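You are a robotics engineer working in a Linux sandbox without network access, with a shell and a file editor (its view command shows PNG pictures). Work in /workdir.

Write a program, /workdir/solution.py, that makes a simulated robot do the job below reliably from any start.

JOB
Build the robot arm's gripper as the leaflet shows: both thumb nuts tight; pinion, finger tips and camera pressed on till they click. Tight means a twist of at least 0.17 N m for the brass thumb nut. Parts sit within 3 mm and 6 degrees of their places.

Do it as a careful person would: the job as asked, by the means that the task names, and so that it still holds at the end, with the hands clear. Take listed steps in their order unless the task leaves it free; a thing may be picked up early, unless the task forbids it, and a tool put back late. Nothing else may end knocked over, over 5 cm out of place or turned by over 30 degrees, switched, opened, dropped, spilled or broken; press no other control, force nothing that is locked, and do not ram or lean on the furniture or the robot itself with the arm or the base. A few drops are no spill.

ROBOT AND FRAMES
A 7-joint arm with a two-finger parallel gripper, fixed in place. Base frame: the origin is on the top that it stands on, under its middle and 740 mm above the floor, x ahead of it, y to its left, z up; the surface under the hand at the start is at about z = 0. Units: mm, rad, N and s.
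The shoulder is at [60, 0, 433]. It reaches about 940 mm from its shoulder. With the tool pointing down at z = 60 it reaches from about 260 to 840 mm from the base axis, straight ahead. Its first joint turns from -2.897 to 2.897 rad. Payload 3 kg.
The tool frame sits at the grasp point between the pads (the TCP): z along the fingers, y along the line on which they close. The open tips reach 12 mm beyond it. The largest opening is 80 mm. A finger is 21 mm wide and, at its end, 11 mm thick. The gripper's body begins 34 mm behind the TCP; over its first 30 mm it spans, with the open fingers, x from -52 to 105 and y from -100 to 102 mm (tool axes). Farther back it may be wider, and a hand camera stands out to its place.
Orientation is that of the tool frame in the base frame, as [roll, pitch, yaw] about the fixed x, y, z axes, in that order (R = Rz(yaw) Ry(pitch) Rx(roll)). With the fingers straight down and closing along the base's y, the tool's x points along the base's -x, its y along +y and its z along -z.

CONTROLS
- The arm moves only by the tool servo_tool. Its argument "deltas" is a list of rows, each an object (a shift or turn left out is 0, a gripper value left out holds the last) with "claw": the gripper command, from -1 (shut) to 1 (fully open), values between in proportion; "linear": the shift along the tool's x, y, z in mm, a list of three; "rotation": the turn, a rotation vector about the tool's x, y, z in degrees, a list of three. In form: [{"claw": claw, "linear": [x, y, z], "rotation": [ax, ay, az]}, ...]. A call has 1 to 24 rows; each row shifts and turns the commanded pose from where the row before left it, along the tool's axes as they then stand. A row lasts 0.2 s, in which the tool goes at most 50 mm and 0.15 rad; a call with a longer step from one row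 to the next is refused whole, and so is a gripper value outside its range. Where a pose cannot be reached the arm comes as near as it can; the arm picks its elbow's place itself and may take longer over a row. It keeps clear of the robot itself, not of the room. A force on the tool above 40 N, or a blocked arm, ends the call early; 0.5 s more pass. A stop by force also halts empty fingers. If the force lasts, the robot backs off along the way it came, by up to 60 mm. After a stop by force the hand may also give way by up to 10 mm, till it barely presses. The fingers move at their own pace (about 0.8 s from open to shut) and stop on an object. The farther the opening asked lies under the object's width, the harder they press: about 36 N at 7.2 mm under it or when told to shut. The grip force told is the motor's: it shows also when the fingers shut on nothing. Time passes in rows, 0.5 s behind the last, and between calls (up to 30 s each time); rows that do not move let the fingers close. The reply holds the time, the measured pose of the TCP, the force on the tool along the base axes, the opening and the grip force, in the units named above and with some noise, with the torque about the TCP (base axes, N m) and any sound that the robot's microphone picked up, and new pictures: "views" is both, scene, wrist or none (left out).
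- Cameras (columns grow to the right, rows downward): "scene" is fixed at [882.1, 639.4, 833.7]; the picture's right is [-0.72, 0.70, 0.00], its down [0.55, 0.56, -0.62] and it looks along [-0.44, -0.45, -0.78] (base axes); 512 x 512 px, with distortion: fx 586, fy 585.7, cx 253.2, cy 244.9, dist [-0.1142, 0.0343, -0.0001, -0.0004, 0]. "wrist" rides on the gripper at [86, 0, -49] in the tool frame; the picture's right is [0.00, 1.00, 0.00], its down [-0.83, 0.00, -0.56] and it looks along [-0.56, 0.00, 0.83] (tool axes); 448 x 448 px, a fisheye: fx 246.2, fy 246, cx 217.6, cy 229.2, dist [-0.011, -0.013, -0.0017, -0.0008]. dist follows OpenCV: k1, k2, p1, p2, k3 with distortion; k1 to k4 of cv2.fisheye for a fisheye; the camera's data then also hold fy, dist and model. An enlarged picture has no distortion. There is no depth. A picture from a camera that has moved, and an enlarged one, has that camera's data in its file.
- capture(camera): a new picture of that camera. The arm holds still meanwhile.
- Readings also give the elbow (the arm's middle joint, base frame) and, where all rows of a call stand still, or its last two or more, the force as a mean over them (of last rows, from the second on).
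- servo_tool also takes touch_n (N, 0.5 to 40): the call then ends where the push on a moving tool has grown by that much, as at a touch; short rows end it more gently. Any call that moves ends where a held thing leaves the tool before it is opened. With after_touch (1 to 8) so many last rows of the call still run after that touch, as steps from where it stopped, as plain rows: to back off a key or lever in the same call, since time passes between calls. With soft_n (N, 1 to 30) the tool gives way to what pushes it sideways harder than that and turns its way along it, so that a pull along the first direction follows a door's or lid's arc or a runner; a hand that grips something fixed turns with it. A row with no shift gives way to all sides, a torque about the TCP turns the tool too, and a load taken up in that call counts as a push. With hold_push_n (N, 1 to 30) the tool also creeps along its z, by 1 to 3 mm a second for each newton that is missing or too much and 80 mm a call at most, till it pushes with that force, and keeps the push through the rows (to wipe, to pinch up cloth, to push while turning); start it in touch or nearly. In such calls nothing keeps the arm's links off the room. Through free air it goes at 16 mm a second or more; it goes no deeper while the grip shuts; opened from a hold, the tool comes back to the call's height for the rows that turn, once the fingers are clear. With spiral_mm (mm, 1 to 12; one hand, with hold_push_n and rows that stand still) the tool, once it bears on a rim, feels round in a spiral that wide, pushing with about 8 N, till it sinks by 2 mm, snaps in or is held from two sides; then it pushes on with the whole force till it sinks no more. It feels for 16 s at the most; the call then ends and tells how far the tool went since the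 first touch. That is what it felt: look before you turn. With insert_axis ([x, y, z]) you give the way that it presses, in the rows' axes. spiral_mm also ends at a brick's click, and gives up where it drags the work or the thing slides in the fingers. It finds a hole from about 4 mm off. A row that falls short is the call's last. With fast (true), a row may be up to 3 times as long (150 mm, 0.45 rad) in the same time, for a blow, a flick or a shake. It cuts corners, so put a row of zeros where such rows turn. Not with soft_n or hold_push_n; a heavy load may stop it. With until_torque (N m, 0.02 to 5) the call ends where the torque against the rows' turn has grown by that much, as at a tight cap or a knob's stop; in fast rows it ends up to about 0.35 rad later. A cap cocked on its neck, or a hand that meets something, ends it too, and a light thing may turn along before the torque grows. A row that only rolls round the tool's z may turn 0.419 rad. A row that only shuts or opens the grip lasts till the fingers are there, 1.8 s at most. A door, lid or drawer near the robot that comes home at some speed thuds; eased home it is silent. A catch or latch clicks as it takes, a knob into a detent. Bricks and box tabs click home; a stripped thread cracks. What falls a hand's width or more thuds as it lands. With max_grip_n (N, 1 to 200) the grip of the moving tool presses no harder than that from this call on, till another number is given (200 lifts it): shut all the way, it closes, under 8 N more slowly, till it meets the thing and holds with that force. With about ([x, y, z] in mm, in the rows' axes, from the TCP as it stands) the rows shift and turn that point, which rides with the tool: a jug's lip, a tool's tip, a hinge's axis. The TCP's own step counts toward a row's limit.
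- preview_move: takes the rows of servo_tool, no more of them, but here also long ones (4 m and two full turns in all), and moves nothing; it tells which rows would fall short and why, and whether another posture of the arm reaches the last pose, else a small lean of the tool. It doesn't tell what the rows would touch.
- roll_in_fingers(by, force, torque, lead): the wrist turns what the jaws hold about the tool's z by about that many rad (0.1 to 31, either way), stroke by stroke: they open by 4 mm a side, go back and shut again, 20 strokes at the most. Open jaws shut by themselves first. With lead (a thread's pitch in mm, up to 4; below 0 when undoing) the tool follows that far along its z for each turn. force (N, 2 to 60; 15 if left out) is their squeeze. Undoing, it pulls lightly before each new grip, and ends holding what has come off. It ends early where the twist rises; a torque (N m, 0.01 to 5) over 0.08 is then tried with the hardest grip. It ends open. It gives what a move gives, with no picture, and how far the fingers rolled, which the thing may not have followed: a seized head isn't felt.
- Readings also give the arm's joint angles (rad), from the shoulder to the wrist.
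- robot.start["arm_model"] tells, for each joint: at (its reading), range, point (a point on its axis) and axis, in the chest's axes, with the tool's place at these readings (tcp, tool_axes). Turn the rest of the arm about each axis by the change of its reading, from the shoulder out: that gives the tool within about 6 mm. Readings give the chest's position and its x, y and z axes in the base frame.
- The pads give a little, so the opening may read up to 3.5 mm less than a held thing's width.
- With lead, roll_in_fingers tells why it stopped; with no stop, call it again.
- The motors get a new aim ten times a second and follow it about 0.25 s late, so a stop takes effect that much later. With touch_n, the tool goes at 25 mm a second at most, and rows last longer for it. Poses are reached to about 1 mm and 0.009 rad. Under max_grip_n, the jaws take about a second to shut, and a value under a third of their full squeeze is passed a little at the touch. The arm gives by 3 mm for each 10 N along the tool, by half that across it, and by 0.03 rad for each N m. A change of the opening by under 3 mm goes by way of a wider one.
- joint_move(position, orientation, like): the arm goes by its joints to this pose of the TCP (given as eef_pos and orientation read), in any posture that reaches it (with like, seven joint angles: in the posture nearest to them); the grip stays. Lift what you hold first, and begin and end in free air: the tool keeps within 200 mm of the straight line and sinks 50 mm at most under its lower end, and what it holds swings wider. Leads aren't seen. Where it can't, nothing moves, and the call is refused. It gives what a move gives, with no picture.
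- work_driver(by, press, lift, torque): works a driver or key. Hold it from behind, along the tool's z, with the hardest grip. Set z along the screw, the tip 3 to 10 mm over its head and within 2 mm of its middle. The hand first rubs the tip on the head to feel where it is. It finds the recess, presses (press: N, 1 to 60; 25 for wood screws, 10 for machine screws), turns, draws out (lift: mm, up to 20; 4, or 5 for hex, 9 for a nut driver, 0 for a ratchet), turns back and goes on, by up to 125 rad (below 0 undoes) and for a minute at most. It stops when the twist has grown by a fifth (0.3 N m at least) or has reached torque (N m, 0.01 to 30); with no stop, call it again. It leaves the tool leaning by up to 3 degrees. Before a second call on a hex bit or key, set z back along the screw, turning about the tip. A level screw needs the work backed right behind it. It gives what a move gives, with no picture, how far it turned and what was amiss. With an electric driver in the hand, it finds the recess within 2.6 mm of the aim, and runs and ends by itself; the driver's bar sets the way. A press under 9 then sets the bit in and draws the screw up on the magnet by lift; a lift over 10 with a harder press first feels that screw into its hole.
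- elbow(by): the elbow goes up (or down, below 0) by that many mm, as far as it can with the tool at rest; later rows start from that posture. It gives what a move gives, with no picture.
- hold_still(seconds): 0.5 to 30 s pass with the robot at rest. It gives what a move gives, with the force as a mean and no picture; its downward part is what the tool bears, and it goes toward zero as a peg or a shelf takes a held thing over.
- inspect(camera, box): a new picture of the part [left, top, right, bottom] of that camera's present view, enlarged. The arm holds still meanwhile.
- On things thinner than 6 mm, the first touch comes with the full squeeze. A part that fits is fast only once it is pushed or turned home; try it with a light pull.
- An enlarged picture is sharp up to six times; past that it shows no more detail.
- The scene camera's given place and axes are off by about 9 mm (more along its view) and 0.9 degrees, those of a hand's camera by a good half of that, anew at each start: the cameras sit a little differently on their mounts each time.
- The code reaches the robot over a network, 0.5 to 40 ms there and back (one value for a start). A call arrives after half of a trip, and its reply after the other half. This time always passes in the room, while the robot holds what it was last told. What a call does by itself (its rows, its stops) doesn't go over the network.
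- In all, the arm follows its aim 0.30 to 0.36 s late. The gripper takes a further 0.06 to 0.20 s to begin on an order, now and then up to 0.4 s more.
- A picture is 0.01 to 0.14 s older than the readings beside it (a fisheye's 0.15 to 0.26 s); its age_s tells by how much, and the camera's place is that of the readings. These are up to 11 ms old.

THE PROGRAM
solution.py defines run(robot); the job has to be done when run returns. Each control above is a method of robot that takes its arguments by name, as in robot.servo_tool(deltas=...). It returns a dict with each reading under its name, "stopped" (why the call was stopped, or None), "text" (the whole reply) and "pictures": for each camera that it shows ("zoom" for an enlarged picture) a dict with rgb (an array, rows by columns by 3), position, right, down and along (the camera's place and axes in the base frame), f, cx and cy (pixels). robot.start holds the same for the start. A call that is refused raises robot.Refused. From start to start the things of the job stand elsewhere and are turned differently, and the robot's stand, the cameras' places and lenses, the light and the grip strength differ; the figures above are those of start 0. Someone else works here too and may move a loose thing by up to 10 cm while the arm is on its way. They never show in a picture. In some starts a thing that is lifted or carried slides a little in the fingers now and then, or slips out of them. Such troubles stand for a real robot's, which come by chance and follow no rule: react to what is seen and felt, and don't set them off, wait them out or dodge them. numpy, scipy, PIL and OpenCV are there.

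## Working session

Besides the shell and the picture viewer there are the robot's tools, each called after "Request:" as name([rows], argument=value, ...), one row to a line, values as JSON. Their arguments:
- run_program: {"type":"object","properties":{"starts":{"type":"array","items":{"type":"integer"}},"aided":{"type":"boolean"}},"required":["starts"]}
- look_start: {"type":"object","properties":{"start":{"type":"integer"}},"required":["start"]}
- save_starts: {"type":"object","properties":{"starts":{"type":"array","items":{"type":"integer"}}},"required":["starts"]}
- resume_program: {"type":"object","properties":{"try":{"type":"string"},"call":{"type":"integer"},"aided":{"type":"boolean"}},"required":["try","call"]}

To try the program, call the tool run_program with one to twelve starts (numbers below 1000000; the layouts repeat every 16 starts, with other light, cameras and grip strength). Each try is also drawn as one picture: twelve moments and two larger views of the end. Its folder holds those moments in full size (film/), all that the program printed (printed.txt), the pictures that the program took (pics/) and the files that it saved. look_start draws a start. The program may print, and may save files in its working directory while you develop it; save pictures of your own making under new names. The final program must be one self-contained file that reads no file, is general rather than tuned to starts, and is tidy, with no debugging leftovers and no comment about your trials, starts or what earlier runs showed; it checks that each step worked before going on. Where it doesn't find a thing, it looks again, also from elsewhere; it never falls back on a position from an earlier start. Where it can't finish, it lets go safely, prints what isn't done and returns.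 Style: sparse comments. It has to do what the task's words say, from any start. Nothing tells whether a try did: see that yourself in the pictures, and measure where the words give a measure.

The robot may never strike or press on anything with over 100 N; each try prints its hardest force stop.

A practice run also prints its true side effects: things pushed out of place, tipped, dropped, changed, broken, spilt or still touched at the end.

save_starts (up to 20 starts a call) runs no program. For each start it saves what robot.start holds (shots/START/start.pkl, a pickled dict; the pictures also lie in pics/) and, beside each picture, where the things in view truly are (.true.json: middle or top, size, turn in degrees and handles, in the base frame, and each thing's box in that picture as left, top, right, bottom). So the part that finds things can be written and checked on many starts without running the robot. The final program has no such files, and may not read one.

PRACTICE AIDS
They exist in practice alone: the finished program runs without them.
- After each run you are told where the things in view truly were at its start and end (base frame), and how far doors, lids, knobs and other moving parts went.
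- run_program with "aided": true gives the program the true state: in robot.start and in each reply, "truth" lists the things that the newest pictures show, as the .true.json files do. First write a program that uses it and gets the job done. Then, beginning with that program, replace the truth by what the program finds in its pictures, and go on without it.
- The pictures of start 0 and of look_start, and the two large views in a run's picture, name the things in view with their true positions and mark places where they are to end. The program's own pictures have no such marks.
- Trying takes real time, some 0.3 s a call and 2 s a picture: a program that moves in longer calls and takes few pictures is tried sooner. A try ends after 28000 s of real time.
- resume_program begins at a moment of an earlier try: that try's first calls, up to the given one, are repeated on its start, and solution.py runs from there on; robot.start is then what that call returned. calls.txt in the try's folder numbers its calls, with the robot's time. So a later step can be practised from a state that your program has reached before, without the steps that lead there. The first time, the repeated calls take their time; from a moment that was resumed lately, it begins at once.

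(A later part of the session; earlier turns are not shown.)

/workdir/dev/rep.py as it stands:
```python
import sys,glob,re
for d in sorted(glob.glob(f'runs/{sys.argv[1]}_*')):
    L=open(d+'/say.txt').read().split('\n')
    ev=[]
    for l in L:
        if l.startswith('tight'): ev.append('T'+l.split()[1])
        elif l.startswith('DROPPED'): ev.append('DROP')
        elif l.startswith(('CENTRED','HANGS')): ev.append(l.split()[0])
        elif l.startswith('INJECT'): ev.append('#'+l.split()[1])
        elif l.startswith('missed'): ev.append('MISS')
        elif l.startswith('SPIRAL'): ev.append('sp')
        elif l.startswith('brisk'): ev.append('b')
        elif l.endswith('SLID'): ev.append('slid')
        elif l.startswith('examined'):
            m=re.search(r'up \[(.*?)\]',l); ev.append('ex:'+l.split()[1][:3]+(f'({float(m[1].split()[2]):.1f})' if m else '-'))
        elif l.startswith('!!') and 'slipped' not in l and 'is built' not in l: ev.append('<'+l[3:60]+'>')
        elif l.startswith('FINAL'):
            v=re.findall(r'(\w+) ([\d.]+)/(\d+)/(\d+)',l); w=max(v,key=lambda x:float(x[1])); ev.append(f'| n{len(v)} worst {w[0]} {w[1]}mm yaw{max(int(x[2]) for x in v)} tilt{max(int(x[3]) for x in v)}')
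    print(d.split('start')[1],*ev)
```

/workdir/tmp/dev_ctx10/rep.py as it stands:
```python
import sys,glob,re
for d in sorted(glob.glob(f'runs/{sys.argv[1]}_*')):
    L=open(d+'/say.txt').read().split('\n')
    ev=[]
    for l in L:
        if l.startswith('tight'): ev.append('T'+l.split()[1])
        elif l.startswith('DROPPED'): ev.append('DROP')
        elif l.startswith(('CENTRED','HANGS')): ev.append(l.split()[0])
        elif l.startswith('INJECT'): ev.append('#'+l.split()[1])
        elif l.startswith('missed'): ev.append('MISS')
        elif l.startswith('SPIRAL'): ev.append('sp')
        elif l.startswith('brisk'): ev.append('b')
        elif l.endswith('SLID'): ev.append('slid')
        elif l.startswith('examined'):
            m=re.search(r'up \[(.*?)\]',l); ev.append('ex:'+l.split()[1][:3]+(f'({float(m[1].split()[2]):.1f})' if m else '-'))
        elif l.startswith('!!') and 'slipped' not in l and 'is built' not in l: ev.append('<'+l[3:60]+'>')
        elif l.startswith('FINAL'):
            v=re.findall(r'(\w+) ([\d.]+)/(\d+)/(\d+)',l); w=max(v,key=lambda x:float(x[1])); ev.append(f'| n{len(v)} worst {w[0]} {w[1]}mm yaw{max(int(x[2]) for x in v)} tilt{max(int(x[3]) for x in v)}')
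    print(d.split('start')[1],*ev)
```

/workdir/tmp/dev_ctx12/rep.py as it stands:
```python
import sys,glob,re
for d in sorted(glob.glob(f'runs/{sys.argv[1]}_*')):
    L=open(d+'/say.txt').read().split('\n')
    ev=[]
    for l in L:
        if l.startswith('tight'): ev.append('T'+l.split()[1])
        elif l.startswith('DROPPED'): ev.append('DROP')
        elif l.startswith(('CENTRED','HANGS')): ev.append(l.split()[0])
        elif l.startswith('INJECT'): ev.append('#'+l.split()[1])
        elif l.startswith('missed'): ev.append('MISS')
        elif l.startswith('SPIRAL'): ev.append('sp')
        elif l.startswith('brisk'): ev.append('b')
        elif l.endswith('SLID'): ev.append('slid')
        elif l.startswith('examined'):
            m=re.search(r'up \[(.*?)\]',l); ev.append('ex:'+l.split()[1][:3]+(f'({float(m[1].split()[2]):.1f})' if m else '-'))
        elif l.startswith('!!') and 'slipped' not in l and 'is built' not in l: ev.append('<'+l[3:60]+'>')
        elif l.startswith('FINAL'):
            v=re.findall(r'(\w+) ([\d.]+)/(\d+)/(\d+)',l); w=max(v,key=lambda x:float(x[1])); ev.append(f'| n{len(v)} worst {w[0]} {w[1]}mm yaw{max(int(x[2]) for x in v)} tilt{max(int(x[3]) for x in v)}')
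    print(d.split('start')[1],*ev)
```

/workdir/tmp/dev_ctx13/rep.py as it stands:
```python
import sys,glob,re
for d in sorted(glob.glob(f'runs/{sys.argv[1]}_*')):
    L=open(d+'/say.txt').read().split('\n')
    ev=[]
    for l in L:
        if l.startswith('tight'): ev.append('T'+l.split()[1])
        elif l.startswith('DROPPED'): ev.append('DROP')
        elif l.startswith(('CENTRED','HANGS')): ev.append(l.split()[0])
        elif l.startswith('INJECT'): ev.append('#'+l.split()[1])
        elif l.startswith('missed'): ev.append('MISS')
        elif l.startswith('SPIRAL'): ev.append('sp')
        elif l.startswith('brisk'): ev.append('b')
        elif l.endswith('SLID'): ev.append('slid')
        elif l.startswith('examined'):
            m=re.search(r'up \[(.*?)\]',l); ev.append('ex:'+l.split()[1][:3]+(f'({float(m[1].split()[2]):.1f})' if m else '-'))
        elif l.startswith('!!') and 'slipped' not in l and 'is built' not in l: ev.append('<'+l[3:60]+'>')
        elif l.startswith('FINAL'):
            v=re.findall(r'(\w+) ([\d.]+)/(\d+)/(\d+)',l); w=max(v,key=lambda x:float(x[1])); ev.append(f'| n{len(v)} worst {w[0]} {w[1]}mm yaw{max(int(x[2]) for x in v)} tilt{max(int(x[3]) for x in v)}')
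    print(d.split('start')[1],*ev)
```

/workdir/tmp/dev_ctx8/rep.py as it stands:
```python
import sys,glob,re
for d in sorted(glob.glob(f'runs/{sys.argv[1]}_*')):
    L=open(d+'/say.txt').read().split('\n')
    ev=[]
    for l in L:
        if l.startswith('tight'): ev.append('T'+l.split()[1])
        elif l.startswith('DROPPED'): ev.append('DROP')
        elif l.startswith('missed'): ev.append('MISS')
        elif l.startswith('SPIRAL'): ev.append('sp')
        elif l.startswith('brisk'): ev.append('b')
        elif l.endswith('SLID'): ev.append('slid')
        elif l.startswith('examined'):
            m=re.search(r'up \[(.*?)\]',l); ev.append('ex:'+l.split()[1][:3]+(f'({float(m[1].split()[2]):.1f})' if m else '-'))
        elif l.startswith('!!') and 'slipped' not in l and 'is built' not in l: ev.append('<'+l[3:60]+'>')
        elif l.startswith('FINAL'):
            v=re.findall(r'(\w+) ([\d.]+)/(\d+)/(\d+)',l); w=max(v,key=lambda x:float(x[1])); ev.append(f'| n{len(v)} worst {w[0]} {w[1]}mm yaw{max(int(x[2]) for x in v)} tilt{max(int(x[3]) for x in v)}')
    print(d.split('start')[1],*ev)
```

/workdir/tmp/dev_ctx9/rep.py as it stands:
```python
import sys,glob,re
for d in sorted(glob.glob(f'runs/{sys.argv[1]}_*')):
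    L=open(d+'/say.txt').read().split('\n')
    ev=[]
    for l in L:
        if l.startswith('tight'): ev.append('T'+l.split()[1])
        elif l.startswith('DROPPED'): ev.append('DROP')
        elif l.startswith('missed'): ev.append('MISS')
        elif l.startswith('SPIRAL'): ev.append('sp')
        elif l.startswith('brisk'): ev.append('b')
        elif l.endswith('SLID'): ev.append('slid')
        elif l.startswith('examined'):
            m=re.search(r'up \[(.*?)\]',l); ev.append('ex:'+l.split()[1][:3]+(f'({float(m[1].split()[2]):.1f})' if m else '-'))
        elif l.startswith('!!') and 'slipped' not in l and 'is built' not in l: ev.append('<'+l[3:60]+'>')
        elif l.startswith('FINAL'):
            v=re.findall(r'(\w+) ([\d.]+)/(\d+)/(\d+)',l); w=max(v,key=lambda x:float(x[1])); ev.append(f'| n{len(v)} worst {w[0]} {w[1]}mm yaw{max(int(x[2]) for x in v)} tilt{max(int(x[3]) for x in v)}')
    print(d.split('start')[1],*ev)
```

Request:
run_program(starts=[545,546,548,550,551,554,556,559], aided=true)

```text
start 545: the program ran to its end; ended at 1643 s after 1012 calls; force stops 0; side effects: none; picture: runs/075_start545/film.png
truly, at the start (base frame, mm): black gripper servo middle [629.0, 198.0, 23.0], turned -66.0 degrees; blue toothed jaw middle [624.0, 276.0, 29.0], turned -165.0 degrees; blue toothed jaw middle [525.0, 61.0, 29.0], turned 50.0 degrees; grey bridge plate middle [372.0, 101.0, 8.0], turned 71.0 degrees; orange pinion middle [322.0, 245.0, 6.0], turned -60.0 degrees; red finger tip middle [235.0, 109.0, 12.0], turned 112.0 degrees; red finger tip middle [340.0, 344.0, 12.0], turned -149.0 degrees; brass thumb nut middle [544.0, 228.0, 8.0], turned 107.0 degrees; brass thumb nut middle [399.0, 275.0, 7.0], turned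 -107.0 degrees; green camera middle [250.0, 218.0, 14.0], turned 18.0 degrees
truly, at the end (base frame, mm): black gripper servo middle [440.0, 189.0, 30.0], turned 180.0 degrees; blue toothed jaw middle [448.0, 178.0, 63.0], turned 180.0 degrees; blue toothed jaw middle [450.0, 202.0, 63.0], turned 0.0 degrees; grey bridge plate middle [451.0, 190.0, 67.0], turned 0.0 degrees; red finger tip middle [412.0, 190.0, 90.0], turned -180.0 degrees; red finger tip middle [486.0, 190.0, 91.0], turned 180.0 degrees; brass thumb nut middle [450.0, 236.0, 71.0], turned -173.0 degrees; brass thumb nut middle [450.0, 144.0, 71.0], turned 163.0 degrees; green camera middle [500.0, 238.0, 48.0], turned 180.0 degrees; leaflet middle [434.0, -116.0, 133.0], turned 177.0 degrees
Pinion: the pinion slipped out of the fingers.
Jaw 2: the jaw slipped out of the fingers.
Thumb nut 1: the nut slipped out of the fingers.
Finger tip 2: the tip slipped out of the fingers.
Camera: the camera slipped out of the fingers.
Camera: the fingers did not close on the camera.
The gripper is built.

start 546: the program ran to its end; ended at 461 s after 321 calls; force stops 0; side effects: none; picture: runs/075_start546/film.png
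truly, at the start (base frame, mm): black gripper servo middle [275.0, 6.0, 23.0], turned -16.0 degrees; blue toothed jaw middle [424.0, 48.0, 29.0], turned -73.0 degrees; blue toothed jaw middle [501.0, 116.0, 29.0], turned -42.0 degrees; grey bridge plate middle [548.0, 506.0, 8.0], turned 74.0 degrees; orange pinion middle [561.0, 226.0, 6.0], turned 172.0 degrees; red finger tip middle [552.0, 155.0, 12.0], turned 26.0 degrees; red finger tip middle [649.0, 411.0, 12.0], turned 97.0 degrees; brass thumb nut middle [625.0, 272.0, 7.0], turned -178.0 degrees; brass thumb nut middle [310.0, 318.0, 7.0], turned -21.0 degrees; green camera middle [581.0, 291.0, 14.0], turned -131.0 degrees; leaflet middle [223.0, 470.0, 133.0], turned 41.0 degrees
truly, at the end (base frame, mm): black gripper servo middle [459.0, 262.0, 30.0], turned 45.0 degrees; blue toothed jaw middle [424.0, 48.0, 29.0], turned -73.0 degrees; blue toothed jaw middle [501.0, 116.0, 29.0], turned -42.0 degrees; grey bridge plate middle [548.0, 506.0, 8.0], turned 74.0 degrees; orange pinion middle [79.0, 98.0, 6.0], turned 20.0 degrees; red finger tip middle [552.0, 155.0, 12.0], turned 26.0 degrees; red finger tip middle [649.0, 411.0, 12.0], turned 97.0 degrees; brass thumb nut middle [625.0, 272.0, 7.0], turned -178.0 degrees; brass thumb nut middle [310.0, 318.0, 7.0], turned -21.0 degrees; green camera middle [581.0, 291.0, 14.0], turned -131.0 degrees; leaflet middle [223.0, 470.0, 133.0], turned 41.0 degrees
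Servo: the servo slipped out of the fingers.
Pinion: the pinion slipped out of the fingers.
Pinion: the pinion is not where it was seen.
Pinion: the hand cannot get at the pinion.
Stopped: no loose pinion was found.
Not fitted: pinion, jaw 1, jaw 2, bridge plate, thumb nut 1, thumb nut 2, finger tip 1, finger tip 2, camera.

start 548: the program ran to its end; ended at 1729 s after 1040 calls; force stops 0; side effects: none; picture: runs/075_start548/film.png
truly, at the start (base frame, mm): black gripper servo middle [561.0, 79.0, 23.0], turned 151.0 degrees; blue toothed jaw middle [683.0, 189.0, 29.0], turned -125.0 degrees; blue toothed jaw middle [818.0, 237.0, 29.0], turned 128.0 degrees; grey bridge plate middle [374.0, 180.0, 8.0], turned -155.0 degrees; orange pinion middle [651.0, 279.0, 6.0], turned 168.0 degrees; red finger tip middle [535.0, 258.0, 12.0], turned -105.0 degrees; red finger tip middle [382.0, 54.0, 12.0], turned 173.0 degrees; brass thumb nut middle [450.0, 330.0, 7.0], turned 128.0 degrees; brass thumb nut middle [217.0, 261.0, 7.0], turned -107.0 degrees; green camera middle [342.0, 287.0, 14.0], turned 76.0 degrees
truly, at the end (base frame, mm): black gripper servo middle [490.0, 190.0, 30.0], turned -180.0 degrees; blue toothed jaw middle [502.0, 202.0, 63.0], turned 0.0 degrees; blue toothed jaw middle [498.0, 179.0, 63.0], turned -180.0 degrees; grey bridge plate middle [500.0, 190.0, 67.0], turned -180.0 degrees; red finger tip middle [538.0, 190.0, 90.0], turned -180.0 degrees; red finger tip middle [463.0, 190.0, 90.0], turned 180.0 degrees; brass thumb nut middle [500.0, 144.0, 71.0], turned -71.0 degrees; brass thumb nut middle [500.0, 236.0, 71.0], turned 68.0 degrees; green camera middle [550.0, 238.0, 48.0], turned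 89.0 degrees; leaflet middle [585.0, -87.0, 133.0], turned -178.0 degrees
Pinion: the pinion slipped out of the fingers.
Pinion: the pinion slipped out of the fingers.
Pinion: the pinion slipped out of the fingers.
Jaw 2: the jaw slipped out of the fingers.
Jaw 2: the jaw is not where it was seen.
Jaw 2: the jaw slipped out of the fingers.
Thumb nut 1: the nut slipped out of the fingers.
Finger tip 2: the tip slipped out of the fingers.
Camera: the camera slipped out of the fingers.
The gripper is built.

start 550: the program ran to its end; ended at 311 s after 210 calls; force stops 0; side effects: none; picture: runs/075_start550/film.png
truly, at the start (base frame, mm): black gripper servo middle [253.0, -130.0, 23.0], turned -5.0 degrees; blue toothed jaw middle [442.0, -215.0, 29.0], turned 173.0 degrees; blue toothed jaw middle [548.0, -218.0, 29.0], turned 0.0 degrees; grey bridge plate middle [618.0, -75.0, 8.0], turned 34.0 degrees; orange pinion middle [312.0, -194.0, 6.0], turned -170.0 degrees; red finger tip middle [599.0, -165.0, 12.0], turned 135.0 degrees; red finger tip middle [811.0, -153.0, 12.0], turned -56.0 degrees; brass thumb nut middle [682.0, -185.0, 7.0], turned -40.0 degrees; brass thumb nut middle [494.0, -271.0, 7.0], turned -92.0 degrees; green camera middle [648.0, -277.0, 14.0], turned -105.0 degrees; leaflet middle [476.0, 128.0, 133.0], turned -1.0 degrees
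truly, at the end (base frame, mm): black gripper servo middle [510.0, -140.0, 30.0], turned 0.0 degrees; blue toothed jaw middle [442.0, -215.0, 29.0], turned 173.0 degrees; blue toothed jaw middle [548.0, -218.0, 29.0], turned 0.0 degrees; grey bridge plate middle [618.0, -75.0, 8.0], turned 34.0 degrees; orange pinion middle [128.0, -124.0, 6.0], turned -118.0 degrees; red finger tip middle [599.0, -165.0, 12.0], turned 135.0 degrees; red finger tip middle [811.0, -153.0, 12.0], turned -56.0 degrees; brass thumb nut middle [682.0, -185.0, 7.0], turned -40.0 degrees; brass thumb nut middle [494.0, -271.0, 7.0], turned -92.0 degrees; green camera middle [648.0, -277.0, 14.0], turned -105.0 degrees; leaflet middle [476.0, 128.0, 133.0], turned -1.0 degrees
Pinion: the pinion slipped out of the fingers.
Pinion: the hand cannot get at the pinion.
Pinion: the hand cannot get at the pinion.
Pinion: the hand cannot get at the pinion.
Stopped: no loose pinion was found.
Not fitted: pinion, jaw 1, jaw 2, bridge plate, thumb nut 1, thumb nut 2, finger tip 1, finger tip 2, camera.

start 551: the program ran to its end; ended at 1796 s after 1073 calls; force stops 0; side effects: none; picture: runs/075_start551/film.png
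truly, at the start (base frame, mm): black gripper servo middle [422.0, 164.0, 23.0], turned 65.0 degrees; blue toothed jaw middle [470.0, 246.0, 29.0], turned -49.0 degrees; blue toothed jaw middle [658.0, 449.0, 29.0], turned 25.0 degrees; grey bridge plate middle [108.0, 169.0, 8.0], turned -6.0 degrees; orange pinion middle [505.0, 504.0, 6.0], turned 14.0 degrees; red finger tip middle [225.0, 111.0, 12.0], turned -78.0 degrees; red finger tip middle [343.0, 32.0, 12.0], turned -142.0 degrees; brass thumb nut middle [227.0, 270.0, 7.0], turned -46.0 degrees; brass thumb nut middle [310.0, 397.0, 7.0], turned -27.0 degrees; green camera middle [240.0, 223.0, 14.0], turned 87.0 degrees; leaflet middle [594.0, 69.0, 133.0], turned -135.0 degrees; tape measure middle [325.0, -297.0, 33.0], turned -111.0 degrees
truly, at the end (base frame, mm): black gripper servo middle [389.0, 305.0, 30.0], turned -134.0 degrees; blue toothed jaw middle [402.0, 301.0, 63.0], turned -135.0 degrees; blue toothed jaw middle [390.0, 321.0, 63.0], turned 45.0 degrees; grey bridge plate middle [396.0, 311.0, 67.0], turned 45.0 degrees; red finger tip middle [369.0, 284.0, 90.0], turned 45.0 degrees; red finger tip middle [423.0, 338.0, 90.0], turned -135.0 degrees; brass thumb nut middle [363.0, 344.0, 71.0], turned 153.0 degrees; brass thumb nut middle [428.0, 279.0, 71.0], turned -175.0 degrees; green camera middle [397.0, 381.0, 48.0], turned 135.0 degrees; leaflet middle [594.0, 69.0, 133.0], turned -135.0 degrees
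Pinion: the pinion slipped out of the fingers.
Jaw 1: the jaw is not where it was seen.
Jaw 2: the jaw slipped out of the fingers.
Thumb nut 1: the nut slipped out of the fingers.
Finger tip 2: the tip slipped out of the fingers.
Camera: the camera slipped out of the fingers.
The gripper is built.

start 554: the program ran to its end; ended at 1745 s after 1066 calls; force stops 0; side effects: none; picture: runs/075_start554/film.png
truly, at the start (base frame, mm): black gripper servo middle [656.0, 285.0, 23.0], turned -122.0 degrees; blue toothed jaw middle [405.0, 114.0, 29.0], turned 103.0 degrees; blue toothed jaw middle [733.0, 24.0, 29.0], turned -4.0 degrees; grey bridge plate middle [183.0, 137.0, 8.0], turned -37.0 degrees; orange pinion middle [679.0, 143.0, 6.0], turned 177.0 degrees; red finger tip middle [176.0, 234.0, 12.0], turned 119.0 degrees; red finger tip middle [441.0, 226.0, 12.0], turned -59.0 degrees; brass thumb nut middle [381.0, 284.0, 7.0], turned 41.0 degrees; brass thumb nut middle [352.0, 226.0, 7.0], turned -136.0 degrees; green camera middle [447.0, -17.0, 14.0], turned -62.0 degrees; leaflet middle [424.0, -156.0, 133.0], turned 177.0 degrees
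truly, at the end (base frame, mm): black gripper servo middle [490.0, 140.0, 30.0], turned 180.0 degrees; blue toothed jaw middle [503.0, 151.0, 63.0], turned 1.0 degrees; blue toothed jaw middle [497.0, 128.0, 63.0], turned -179.0 degrees; grey bridge plate middle [501.0, 140.0, 67.0], turned 180.0 degrees; red finger tip middle [462.0, 140.0, 90.0], turned 0.0 degrees; red finger tip middle [539.0, 140.0, 90.0], turned 0.0 degrees; brass thumb nut middle [500.0, 186.0, 71.0], turned -33.0 degrees; brass thumb nut middle [500.0, 94.0, 71.0], turned 52.0 degrees; green camera middle [550.0, 188.0, 48.0], turned 90.0 degrees; leaflet middle [424.0, -156.0, 133.0], turned 177.0 degrees
Pinion: the pinion slipped out of the fingers.
Jaw 2: the jaw slipped out of the fingers.
Thumb nut 1: the nut slipped out of the fingers.
Thumb nut 1: the nut is not where it was seen.
Finger tip 2: the tip slipped out of the fingers.
Finger tip 2: the tip lies the other way round.
Camera: the camera slipped out of the fingers.
The gripper is built.

start 556: the program ran to its end; ended at 1736 s after 1035 calls; force stops 0; side effects: none; picture: runs/075_start556/film.png
truly, at the start (base frame, mm): black gripper servo middle [640.0, 121.0, 23.0], turned -155.0 degrees; blue toothed jaw middle [747.0, 57.0, 29.0], turned 104.0 degrees; blue toothed jaw middle [758.0, 261.0, 29.0], turned -56.0 degrees; grey bridge plate middle [153.0, 122.0, 8.0], turned -85.0 degrees; orange pinion middle [579.0, 278.0, 6.0], turned 165.0 degrees; red finger tip middle [370.0, 154.0, 12.0], turned 142.0 degrees; red finger tip middle [432.0, 42.0, 12.0], turned -172.0 degrees; brass thumb nut middle [332.0, 201.0, 7.0], turned -17.0 degrees; brass thumb nut middle [347.0, 45.0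, 7.0], turned -63.0 degrees; green camera middle [380.0, 237.0, 14.0], turned -140.0 degrees; leaflet middle [515.0, -139.0, 133.0], turned -179.0 degrees
truly, at the end (base frame, mm): black gripper servo middle [490.0, 140.0, 30.0], turned 180.0 degrees; blue toothed jaw middle [498.0, 129.0, 63.0], turned 180.0 degrees; blue toothed jaw middle [503.0, 151.0, 63.0], turned 0.0 degrees; grey bridge plate middle [499.0, 140.0, 67.0], turned 0.0 degrees; red finger tip middle [462.0, 140.0, 90.0], turned -180.0 degrees; red finger tip middle [538.0, 139.0, 90.0], turned -180.0 degrees; brass thumb nut middle [500.0, 94.0, 71.0], turned 171.0 degrees; brass thumb nut middle [500.0, 186.0, 71.0], turned 169.0 degrees; green camera middle [550.0, 188.0, 48.0], turned 180.0 degrees; leaflet middle [515.0, -139.0, 133.0], turned -179.0 degrees
Pinion: the pinion slipped out of the fingers.
Pinion: the pinion is not where it was seen.
Jaw 2: the jaw slipped out of the fingers.
Thumb nut 1: the nut slipped out of the fingers.
Finger tip 2: the tip slipped out of the fingers.
Finger tip 2: the tip lies the other way round.
Camera: the camera slipped out of the fingers.
The gripper is built.

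start 559: the program ran to its end; ended at 1515 s after 1532 calls; force stops 0; side effects: none; picture: runs/075_start559/film.png
truly, at the start (base frame, mm): black gripper servo middle [100.0, 371.0, 23.0], turned 63.0 degrees; blue toothed jaw middle [402.0, 749.0, 29.0], turned 179.0 degrees; blue toothed jaw middle [536.0, 661.0, 29.0], turned -165.0 degrees; grey bridge plate middle [221.0, 303.0, 8.0], turned -83.0 degrees; orange pinion middle [307.0, 581.0, 6.0], turned 71.0 degrees; red finger tip middle [337.0, 399.0, 12.0], turned 131.0 degrees; red finger tip middle [261.0, 131.0, 12.0], turned -31.0 degrees; brass thumb nut middle [-48.0, 295.0, 7.0], turned 63.0 degrees; brass thumb nut middle [29.0, 337.0, 7.0], turned -124.0 degrees; green camera middle [123.0, 267.0, 14.0], turned -8.0 degrees
truly, at the end (base frame, mm): black gripper servo middle [247.0, 446.0, 30.0], turned -134.0 degrees; blue toothed jaw middle [261.0, 444.0, 63.0], turned -136.0 degrees; blue toothed jaw middle [248.0, 462.0, 63.0], turned 45.0 degrees; grey bridge plate middle [254.0, 453.0, 67.0], turned -135.0 degrees; orange pinion middle [254.0, 453.0, 52.0], turned 47.0 degrees; red finger tip middle [337.0, 399.0, 12.0], turned 131.0 degrees; red finger tip middle [261.0, 131.0, 12.0], turned -31.0 degrees; brass thumb nut middle [-49.0, 294.0, 7.0], turned 63.0 degrees; brass thumb nut middle [-28.0, 291.0, 10.0], turned -66.0 degrees; green camera middle [123.0, 267.0, 14.0], turned -8.0 degrees
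Pinion: the pinion slipped out of the fingers.
Pinion: it does not go in.
Jaw 2: the jaw slipped out of the fingers.
Thumb nut 1: the nut slipped out of the fingers.
Thumb nut 1: the hand cannot get at the nut.
Thumb nut 1: the hand cannot get at the nut.
Thumb nut 1: the hand cannot get at the nut.
Thumb nut 1: the hand cannot get at the nut.
Thumb nut 1: the hand cannot get at the nut.
Thumb nut 1: the hand cannot get at the nut.
Thumb nut 1: the hand cannot get at the nut.
Thumb nut 1: the hand cannot get at the nut.
Thumb nut 1: the hand cannot get at the nut.
Thumb nut 1: the hand cannot get at the nut.
Thumb nut 1: the hand cannot get at the nut.
Thumb nut 1: the hand cannot get at the nut.
Thumb nut 1: the hand cannot get at the nut.
Thumb nut 1: the hand cannot get at the nut.
Thumb nut 1: the hand cannot get at the nut.
Thumb nut 1: the hand cannot get at the nut.
Thumb nut 1: the hand cannot get at the nut.
Thumb nut 1: the hand cannot get at the nut.
Thumb nut 1: the hand cannot get at the nut.
Thumb nut 1: the hand cannot get at the nut.
Thumb nut 1: the hand cannot get at the nut.
Thumb nut 1: the hand cannot get at the nut.
Thumb nut 1: the hand cannot get at the nut.
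Stopped: the thumb nut 1 could not be fitted.
Not fitted: thumb nut 1, thumb nut 2, finger tip 1, finger tip 2, camera.
```

```bash
cd /workdir && python3 dev/rep.py 075; grep -c REFUSED runs/075_*/say.txt
```

```text
545 #drop DROP ex:pin(1.0) #drop DROP ex:jaw- ex:jaw(1.0) CENTRED #drop DROP ex:nut- ex:nut(-1.0) ex:nut(0.0) ex:nut(1.0) T0.257 ex:nut(-1.0) ex:nut(0.0) ex:nut(1.0) T0.243 #drop DROP ex:tip- ex:tip(-0.0) CENTRED ex:tip(1.0) sp #drop DROP ex:cam(0.0) ex:cam(0.0) MISS <Camera: the fingers did not close on the camera.> ex:cam(0.0) ex:cam(1.0) | n10 worst jaw 2.6mm yaw0 tilt0
546 DROP ex:ser- ex:ser(-0.0) ex:ser(1.0) #drop DROP ex:pin- ex:pin(-1.0) <Pinion: the pinion is not where it was seen.> ex:pin(1.0) <Pinion: the hand cannot get at the pinion.> ex:pin- ex:pin- <Stopped: no loose pinion was found.> <Not fitted: pinion, jaw 1, jaw 2, bridge plate, thumb nut>
548 #drop DROP ex:pin(-1.0) DROP ex:pin(-1.0) ex:pin(0.0) DROP ex:pin- #drop DROP ex:jaw(-0.4) CENTRED <Jaw 2: the jaw is not where it was seen.> ex:jaw(0.8) CENTRED ex:jaw(1.0) DROP ex:jaw(1.0) CENTRED #drop DROP ex:nut- ex:nut(1.0) sp T0.247 ex:nut(1.0) T0.283 #drop DROP ex:tip- ex:tip(-0.0) CENTRED ex:tip(0.0) ex:tip(1.0) ex:tip(1.0) #drop DROP ex:cam- ex:cam(-0.0) ex:cam(1.0) | n10 worst tip 0.9mm yaw1 tilt0
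550 #drop DROP ex:pin(-1.0) <Pinion: the hand cannot get at the pinion.> ex:pin(-1.0) <Pinion: the hand cannot get at the pinion.> ex:pin(-1.0) <Pinion: the hand cannot get at the pinion.> ex:pin- <Stopped: no loose pinion was found.> <Not fitted: pinion, jaw 1, jaw 2, bridge plate, thumb nut>
551 #drop DROP ex:pin- ex:pin(1.0) ex:pin(1.0) <Jaw 1: the jaw is not where it was seen.> #drop DROP ex:jaw(0.9) CENTRED ex:jaw(1.0) #drop DROP ex:nut(-1.0) ex:nut(-1.0) ex:nut(-1.0) ex:nut(-0.0) ex:nut(1.0) T0.270 ex:nut(1.0) T0.260 #drop DROP ex:tip(0.0) CENTRED ex:tip(-0.0) ex:tip(1.0) ex:tip(1.0) #drop DROP ex:cam(0.0) ex:cam(-0.0) ex:cam(1.0) | n10 worst nut 1.1mm yaw1 tilt0
554 #drop DROP ex:pin(-1.0) ex:pin(0.0) ex:pin(1.0) slid #drop DROP ex:jaw- ex:jaw(0.8) CENTRED ex:jaw(1.0) #drop DROP ex:nut(-1.0) <Thumb nut 1: the nut is not where it was seen.> ex:nut(1.0) T0.303 ex:nut(-1.0) ex:nut(-0.0) ex:nut(1.0) T0.280 #drop DROP ex:tip(0.2) CENTRED <Finger tip 2: the tip lies the other way round.> ex:tip(0.0) CENTRED ex:tip(-0.0) ex:tip(-1.0) ex:tip(-0.0) ex:tip(1.0) #drop DROP ex:cam(1.0) | n10 worst tip 1.0mm yaw1 tilt0
556 #drop DROP ex:pin(-1.0) <Pinion: the pinion is not where it was seen.> ex:pin(-1.0) ex:pin(0.0) ex:pin(1.0) #drop DROP ex:jaw- ex:jaw(0.9) CENTRED ex:jaw(1.0) #drop DROP ex:nut(-1.0) ex:nut(-1.0) ex:nut(-0.0) ex:nut(1.0) T0.253 ex:nut(1.0) T0.257 #drop DROP ex:tip(0.0) CENTRED <Finger tip 2: the tip lies the other way round.> ex:tip(-0.0) CENTRED ex:tip(1.0) b #drop DROP ex:cam- ex:cam(-0.0) ex:cam(1.0) sp | n10 worst tip 1.2mm yaw0 tilt0
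559 #drop DROP ex:pin(1.0) <Pinion: it does not go in.> ex:pin(1.0) #drop DROP ex:jaw(1.0) CENTRED ex:jaw(1.0) slid #drop DROP ex:nut(0.6) ex:nut(0.7) <Thumb nut 1: the hand cannot get at the nut.> ex:nut(0.7) <Thumb nut 1: the hand cannot get at the nut.> ex:nut(0.7) <Thumb nut 1: the hand cannot get at the nut.> ex:nut(0.8) <Thumb nut 1: the hand cannot get at the nut.> ex:nut(0.8) <Thumb nut 1: the hand cannot get at the nut.> ex:nut(0.8) <Thumb nut 1: the hand cannot get at the nut.> ex:nut(0.8) <Thumb nut 1: the hand cannot get at the nut.> ex:nut(0.8) <Thumb nut 1: the hand cannot get at the nut.> ex:nut(0.8) <Thumb nut 1: the hand cannot get at the nut.> ex:nut(0.7) <Thumb nut 1: the hand cannot get at the nut.> ex:nut(0.7) <Thumb nut 1: the hand cannot get at the nut.> ex:nut(0.8) <Thumb nut 1: the hand cannot get at the nut.> ex:nut(0.7) <Thumb nut 1: the hand cannot get at the nut.> ex:nut(0.8) <Thumb nut 1: the hand cannot get at the nut.> ex:nut(0.8) <Thumb nut 1: the hand cannot get at the nut.> ex:nut(0.8) <Thumb nut 1: the hand cannot get at the nut.> ex:nut(0.7) <Thumb nut 1: the hand cannot get at the nut.> ex:nut(0.8) <Thumb nut 1: the hand cannot get at the nut.> ex:nut(0.7) <Thumb nut 1: the hand cannot get at the nut.> ex:nut(0.8) <Thumb nut 1: the hand cannot get at the nut.> ex:nut(0.7) <Thumb nut 1: the hand cannot get at the nut.> ex:nut(0.8) <Thumb nut 1: the hand cannot get at the nut.> ex:nut(0.8) <Thumb nut 1: the hand cannot get at the nut.> <Stopped: the thumb nut 1 could not be fitted.> <Not fitted: thumb nut 1, thumb nut 2, finger tip 1, finge>
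runs/075_start545/say.txt:0
runs/075_start546/say.txt:0
runs/075_start548/say.txt:0
runs/075_start550/say.txt:0
runs/075_start551/say.txt:0
runs/075_start554/say.txt:0
runs/075_start556/say.txt:0
runs/075_start559/say.txt:504
```

```bash
cd /workdir; ls dev; wc -l dev/*.py; grep -n "REFUSED" runs/075_start559/say.txt | cut -c1-160 | head -8; grep -v REFUSED runs/075_start559/say.txt | tail -30 | cut -c1-200
```

```text
arm.py
ba0.py
base.py
build.sh
dbg.py
debug.py
dry.sh
ed.py
exp_arm.py
exp_blind.py
exp_faults.py
exp_mast.py
exp_near.py
exp_near2.py
exp_roll.py
exp_servo.py
exp_snap.py
exp_tight.py
exp_topple.py
fake.py
final.py
geo.py
geo_old.py
house.pkl
job0.py
job1.py
layouts.pkl
mk_layouts.py
models.py
models_old.py
mont.py
plan.py
rep.py
rep.sh
show.py
show2.py
show3.py
sight.py
spy.py
spy_run.py
t_dry.py
t_exam.py
t_exam2.py
t_exam3.py
t_fit.py
t_hand.py
t_house.py
t_parts.py
t_pick.py
t_plan.py
t_sc2.py
t_sc3.py
t_scene.py
t_slide.py
t_steps.py
t_survey.py
t_view.py
t_wr.py
tri.py
views10.pkl
views4.pkl
views7.pkl
views8.pkl
   312 dev/arm.py
    28 dev/ba0.py
    54 dev/base.py
    61 dev/dbg.py
    61 dev/debug.py
     2 dev/ed.py
    56 dev/exp_arm.py
     9 dev/exp_blind.py
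    33 dev/exp_faults.py
    29 dev/exp_mast.py
    31 dev/exp_near.py
    26 dev/exp_near2.py
    15 dev/exp_roll.py
    40 dev/exp_servo.py
    27 dev/exp_snap.py
    20 dev/exp_tight.py
    33 dev/exp_topple.py
    27 dev/fake.py
    26 dev/final.py
   322 dev/geo.py
   270 dev/geo_old.py
   265 dev/job0.py
   410 dev/job1.py
    25 dev/mk_layouts.py
   128 dev/models.py
    47 dev/models_old.py
    10 dev/mont.py
   217 dev/plan.py
    19 dev/rep.py
    11 dev/show.py
    13 dev/show2.py
    13 dev/show3.py
   427 dev/sight.py
     8 dev/spy.py
    19 dev/spy_run.py
    70 dev/t_dry.py
    20 dev/t_exam.py
    11 dev/t_exam2.py
    14 dev/t_exam3.py
    17 dev/t_fit.py
    19 dev/t_hand.py
    21 dev/t_house.py
    58 dev/t_parts.py
    12 dev/t_pick.py
    24 dev/t_plan.py
     8 dev/t_sc2.py
    12 dev/t_sc3.py
    28 dev/t_scene.py
    14 dev/t_slide.py
    16 dev/t_steps.py
    32 dev/t_survey.py
    17 dev/t_view.py
    21 dev/t_wr.py
    15 dev/tri.py
  3523 total
108:REFUSED joint_move {'position': [-25.4, 318.7, 122.15], 'like': [1.83, 0.28, -0.0, 2.88, 0.0, -0.02, -3.15], 'orientation': [3.14, 0.0, 1.84]} it found no w
109:REFUSED joint_move {'position': [-25.4, 318.7, 134.15], 'like': [1.83, 0.22, -0.0, 2.9, 0.0, 0.02, -3.15], 'orientation': [3.14, 0.0, 1.84]} it found no way
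110:REFUSED joint_move {'position': [-25.4, 318.7, 170.15], 'like': [1.83, 0.06, -0.0, 2.93, -0.0, 0.16, -3.15], 'orientation': [3.14, 0.0, 1.84]} it found no w
111:REFUSED joint_move {'position': [-25.4, 318.7, 206.15], 'like': [1.83, -0.1, -0.0, 2.94, -0.0, 0.3, -3.15], 'orientation': [3.14, 0.0, 1.84]} it found no wa
112:REFUSED joint_move {'position': [-25.4, 318.7, 122.15], 'like': [1.83, 0.28, -0.0, 2.88, 0.0, -0.02, -3.15], 'orientation': [3.14, 0.0, 1.84]} it found no w
113:REFUSED joint_move {'position': [-25.4, 318.7, 266.15], 'like': [1.83, -0.34, -0.0, 2.94, -0.0, 0.55, -3.15], 'orientation': [3.14, 0.0, 1.84]} it found no 
114:REFUSED joint_move {'position': [-25.4, 318.7, 338.15], 'like': [1.83, -0.55, -0.0, 2.87, 0.0, 0.82, -3.15], 'orientation': [3.14, 0.0, 1.84]} it found no w
115:REFUSED joint_move {'position': [-25.02, 318.81, 122.15], 'like': [1.83, 0.28, -0.0, 2.88, 0.0, -0.02, -3.15], 'orientation': [3.14, 0.0, 1.84]} it found no
make room tip 308 False
make room tip 355 False
!! Thumb nut 1: the hand cannot get at the nut.
examined nut [-28.2 291.3   9.5] up [ 0.66 -0.16  0.73] low 0.0 0.89 2 [('nut', [-28.0, 291.0, 10.0], -66.0, 40)]
make room camera 132 False
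make room tip 308 False
make room tip 353 False
!! Thumb nut 1: the hand cannot get at the nut.
examined nut [-27.9 291.4   9.8] up [ 0.63 -0.17  0.76] low 0.0 0.88 2 [('nut', [-28.0, 291.0, 10.0], -66.0, 40)]
make room camera 131 False
make room tip 309 False
make room tip 355 False
!! Thumb nut 1: the hand cannot get at the nut.
examined nut [-28.1 291.5   9.8] up [ 0.65 -0.16  0.74] low 0.0 0.89 2 [('nut', [-28.0, 291.0, 10.0], -66.0, 40)]
make room camera 131 False
make room tip 309 False
make room tip 354 False
!! Thumb nut 1: the hand cannot get at the nut.
examined nut [-28.  291.4   9.8] up [ 0.64 -0.16  0.75] low 0.0 0.87 2 [('nut', [-28.0, 291.0, 10.0], -66.0, 40)]
make room camera 132 False
make room tip 308 False
make room tip 357 False
!! Thumb nut 1: the hand cannot get at the nut.
examined nut [-28.1 291.    9.7] up [ 0.65 -0.15  0.75] low 0.0 0.89 2 [('nut', [-28.0, 291.0, 10.0], -66.0, 40)]
make room camera 132 False
make room tip 308 False
make room tip 354 False
!! Thumb nut 1: the hand cannot get at the nut.
!! Stopped: the thumb nut 1 could not be fitted.
!! Not fitted: thumb nut 1, thumb nut 2, finger tip 1, finger tip 2, camera.
```

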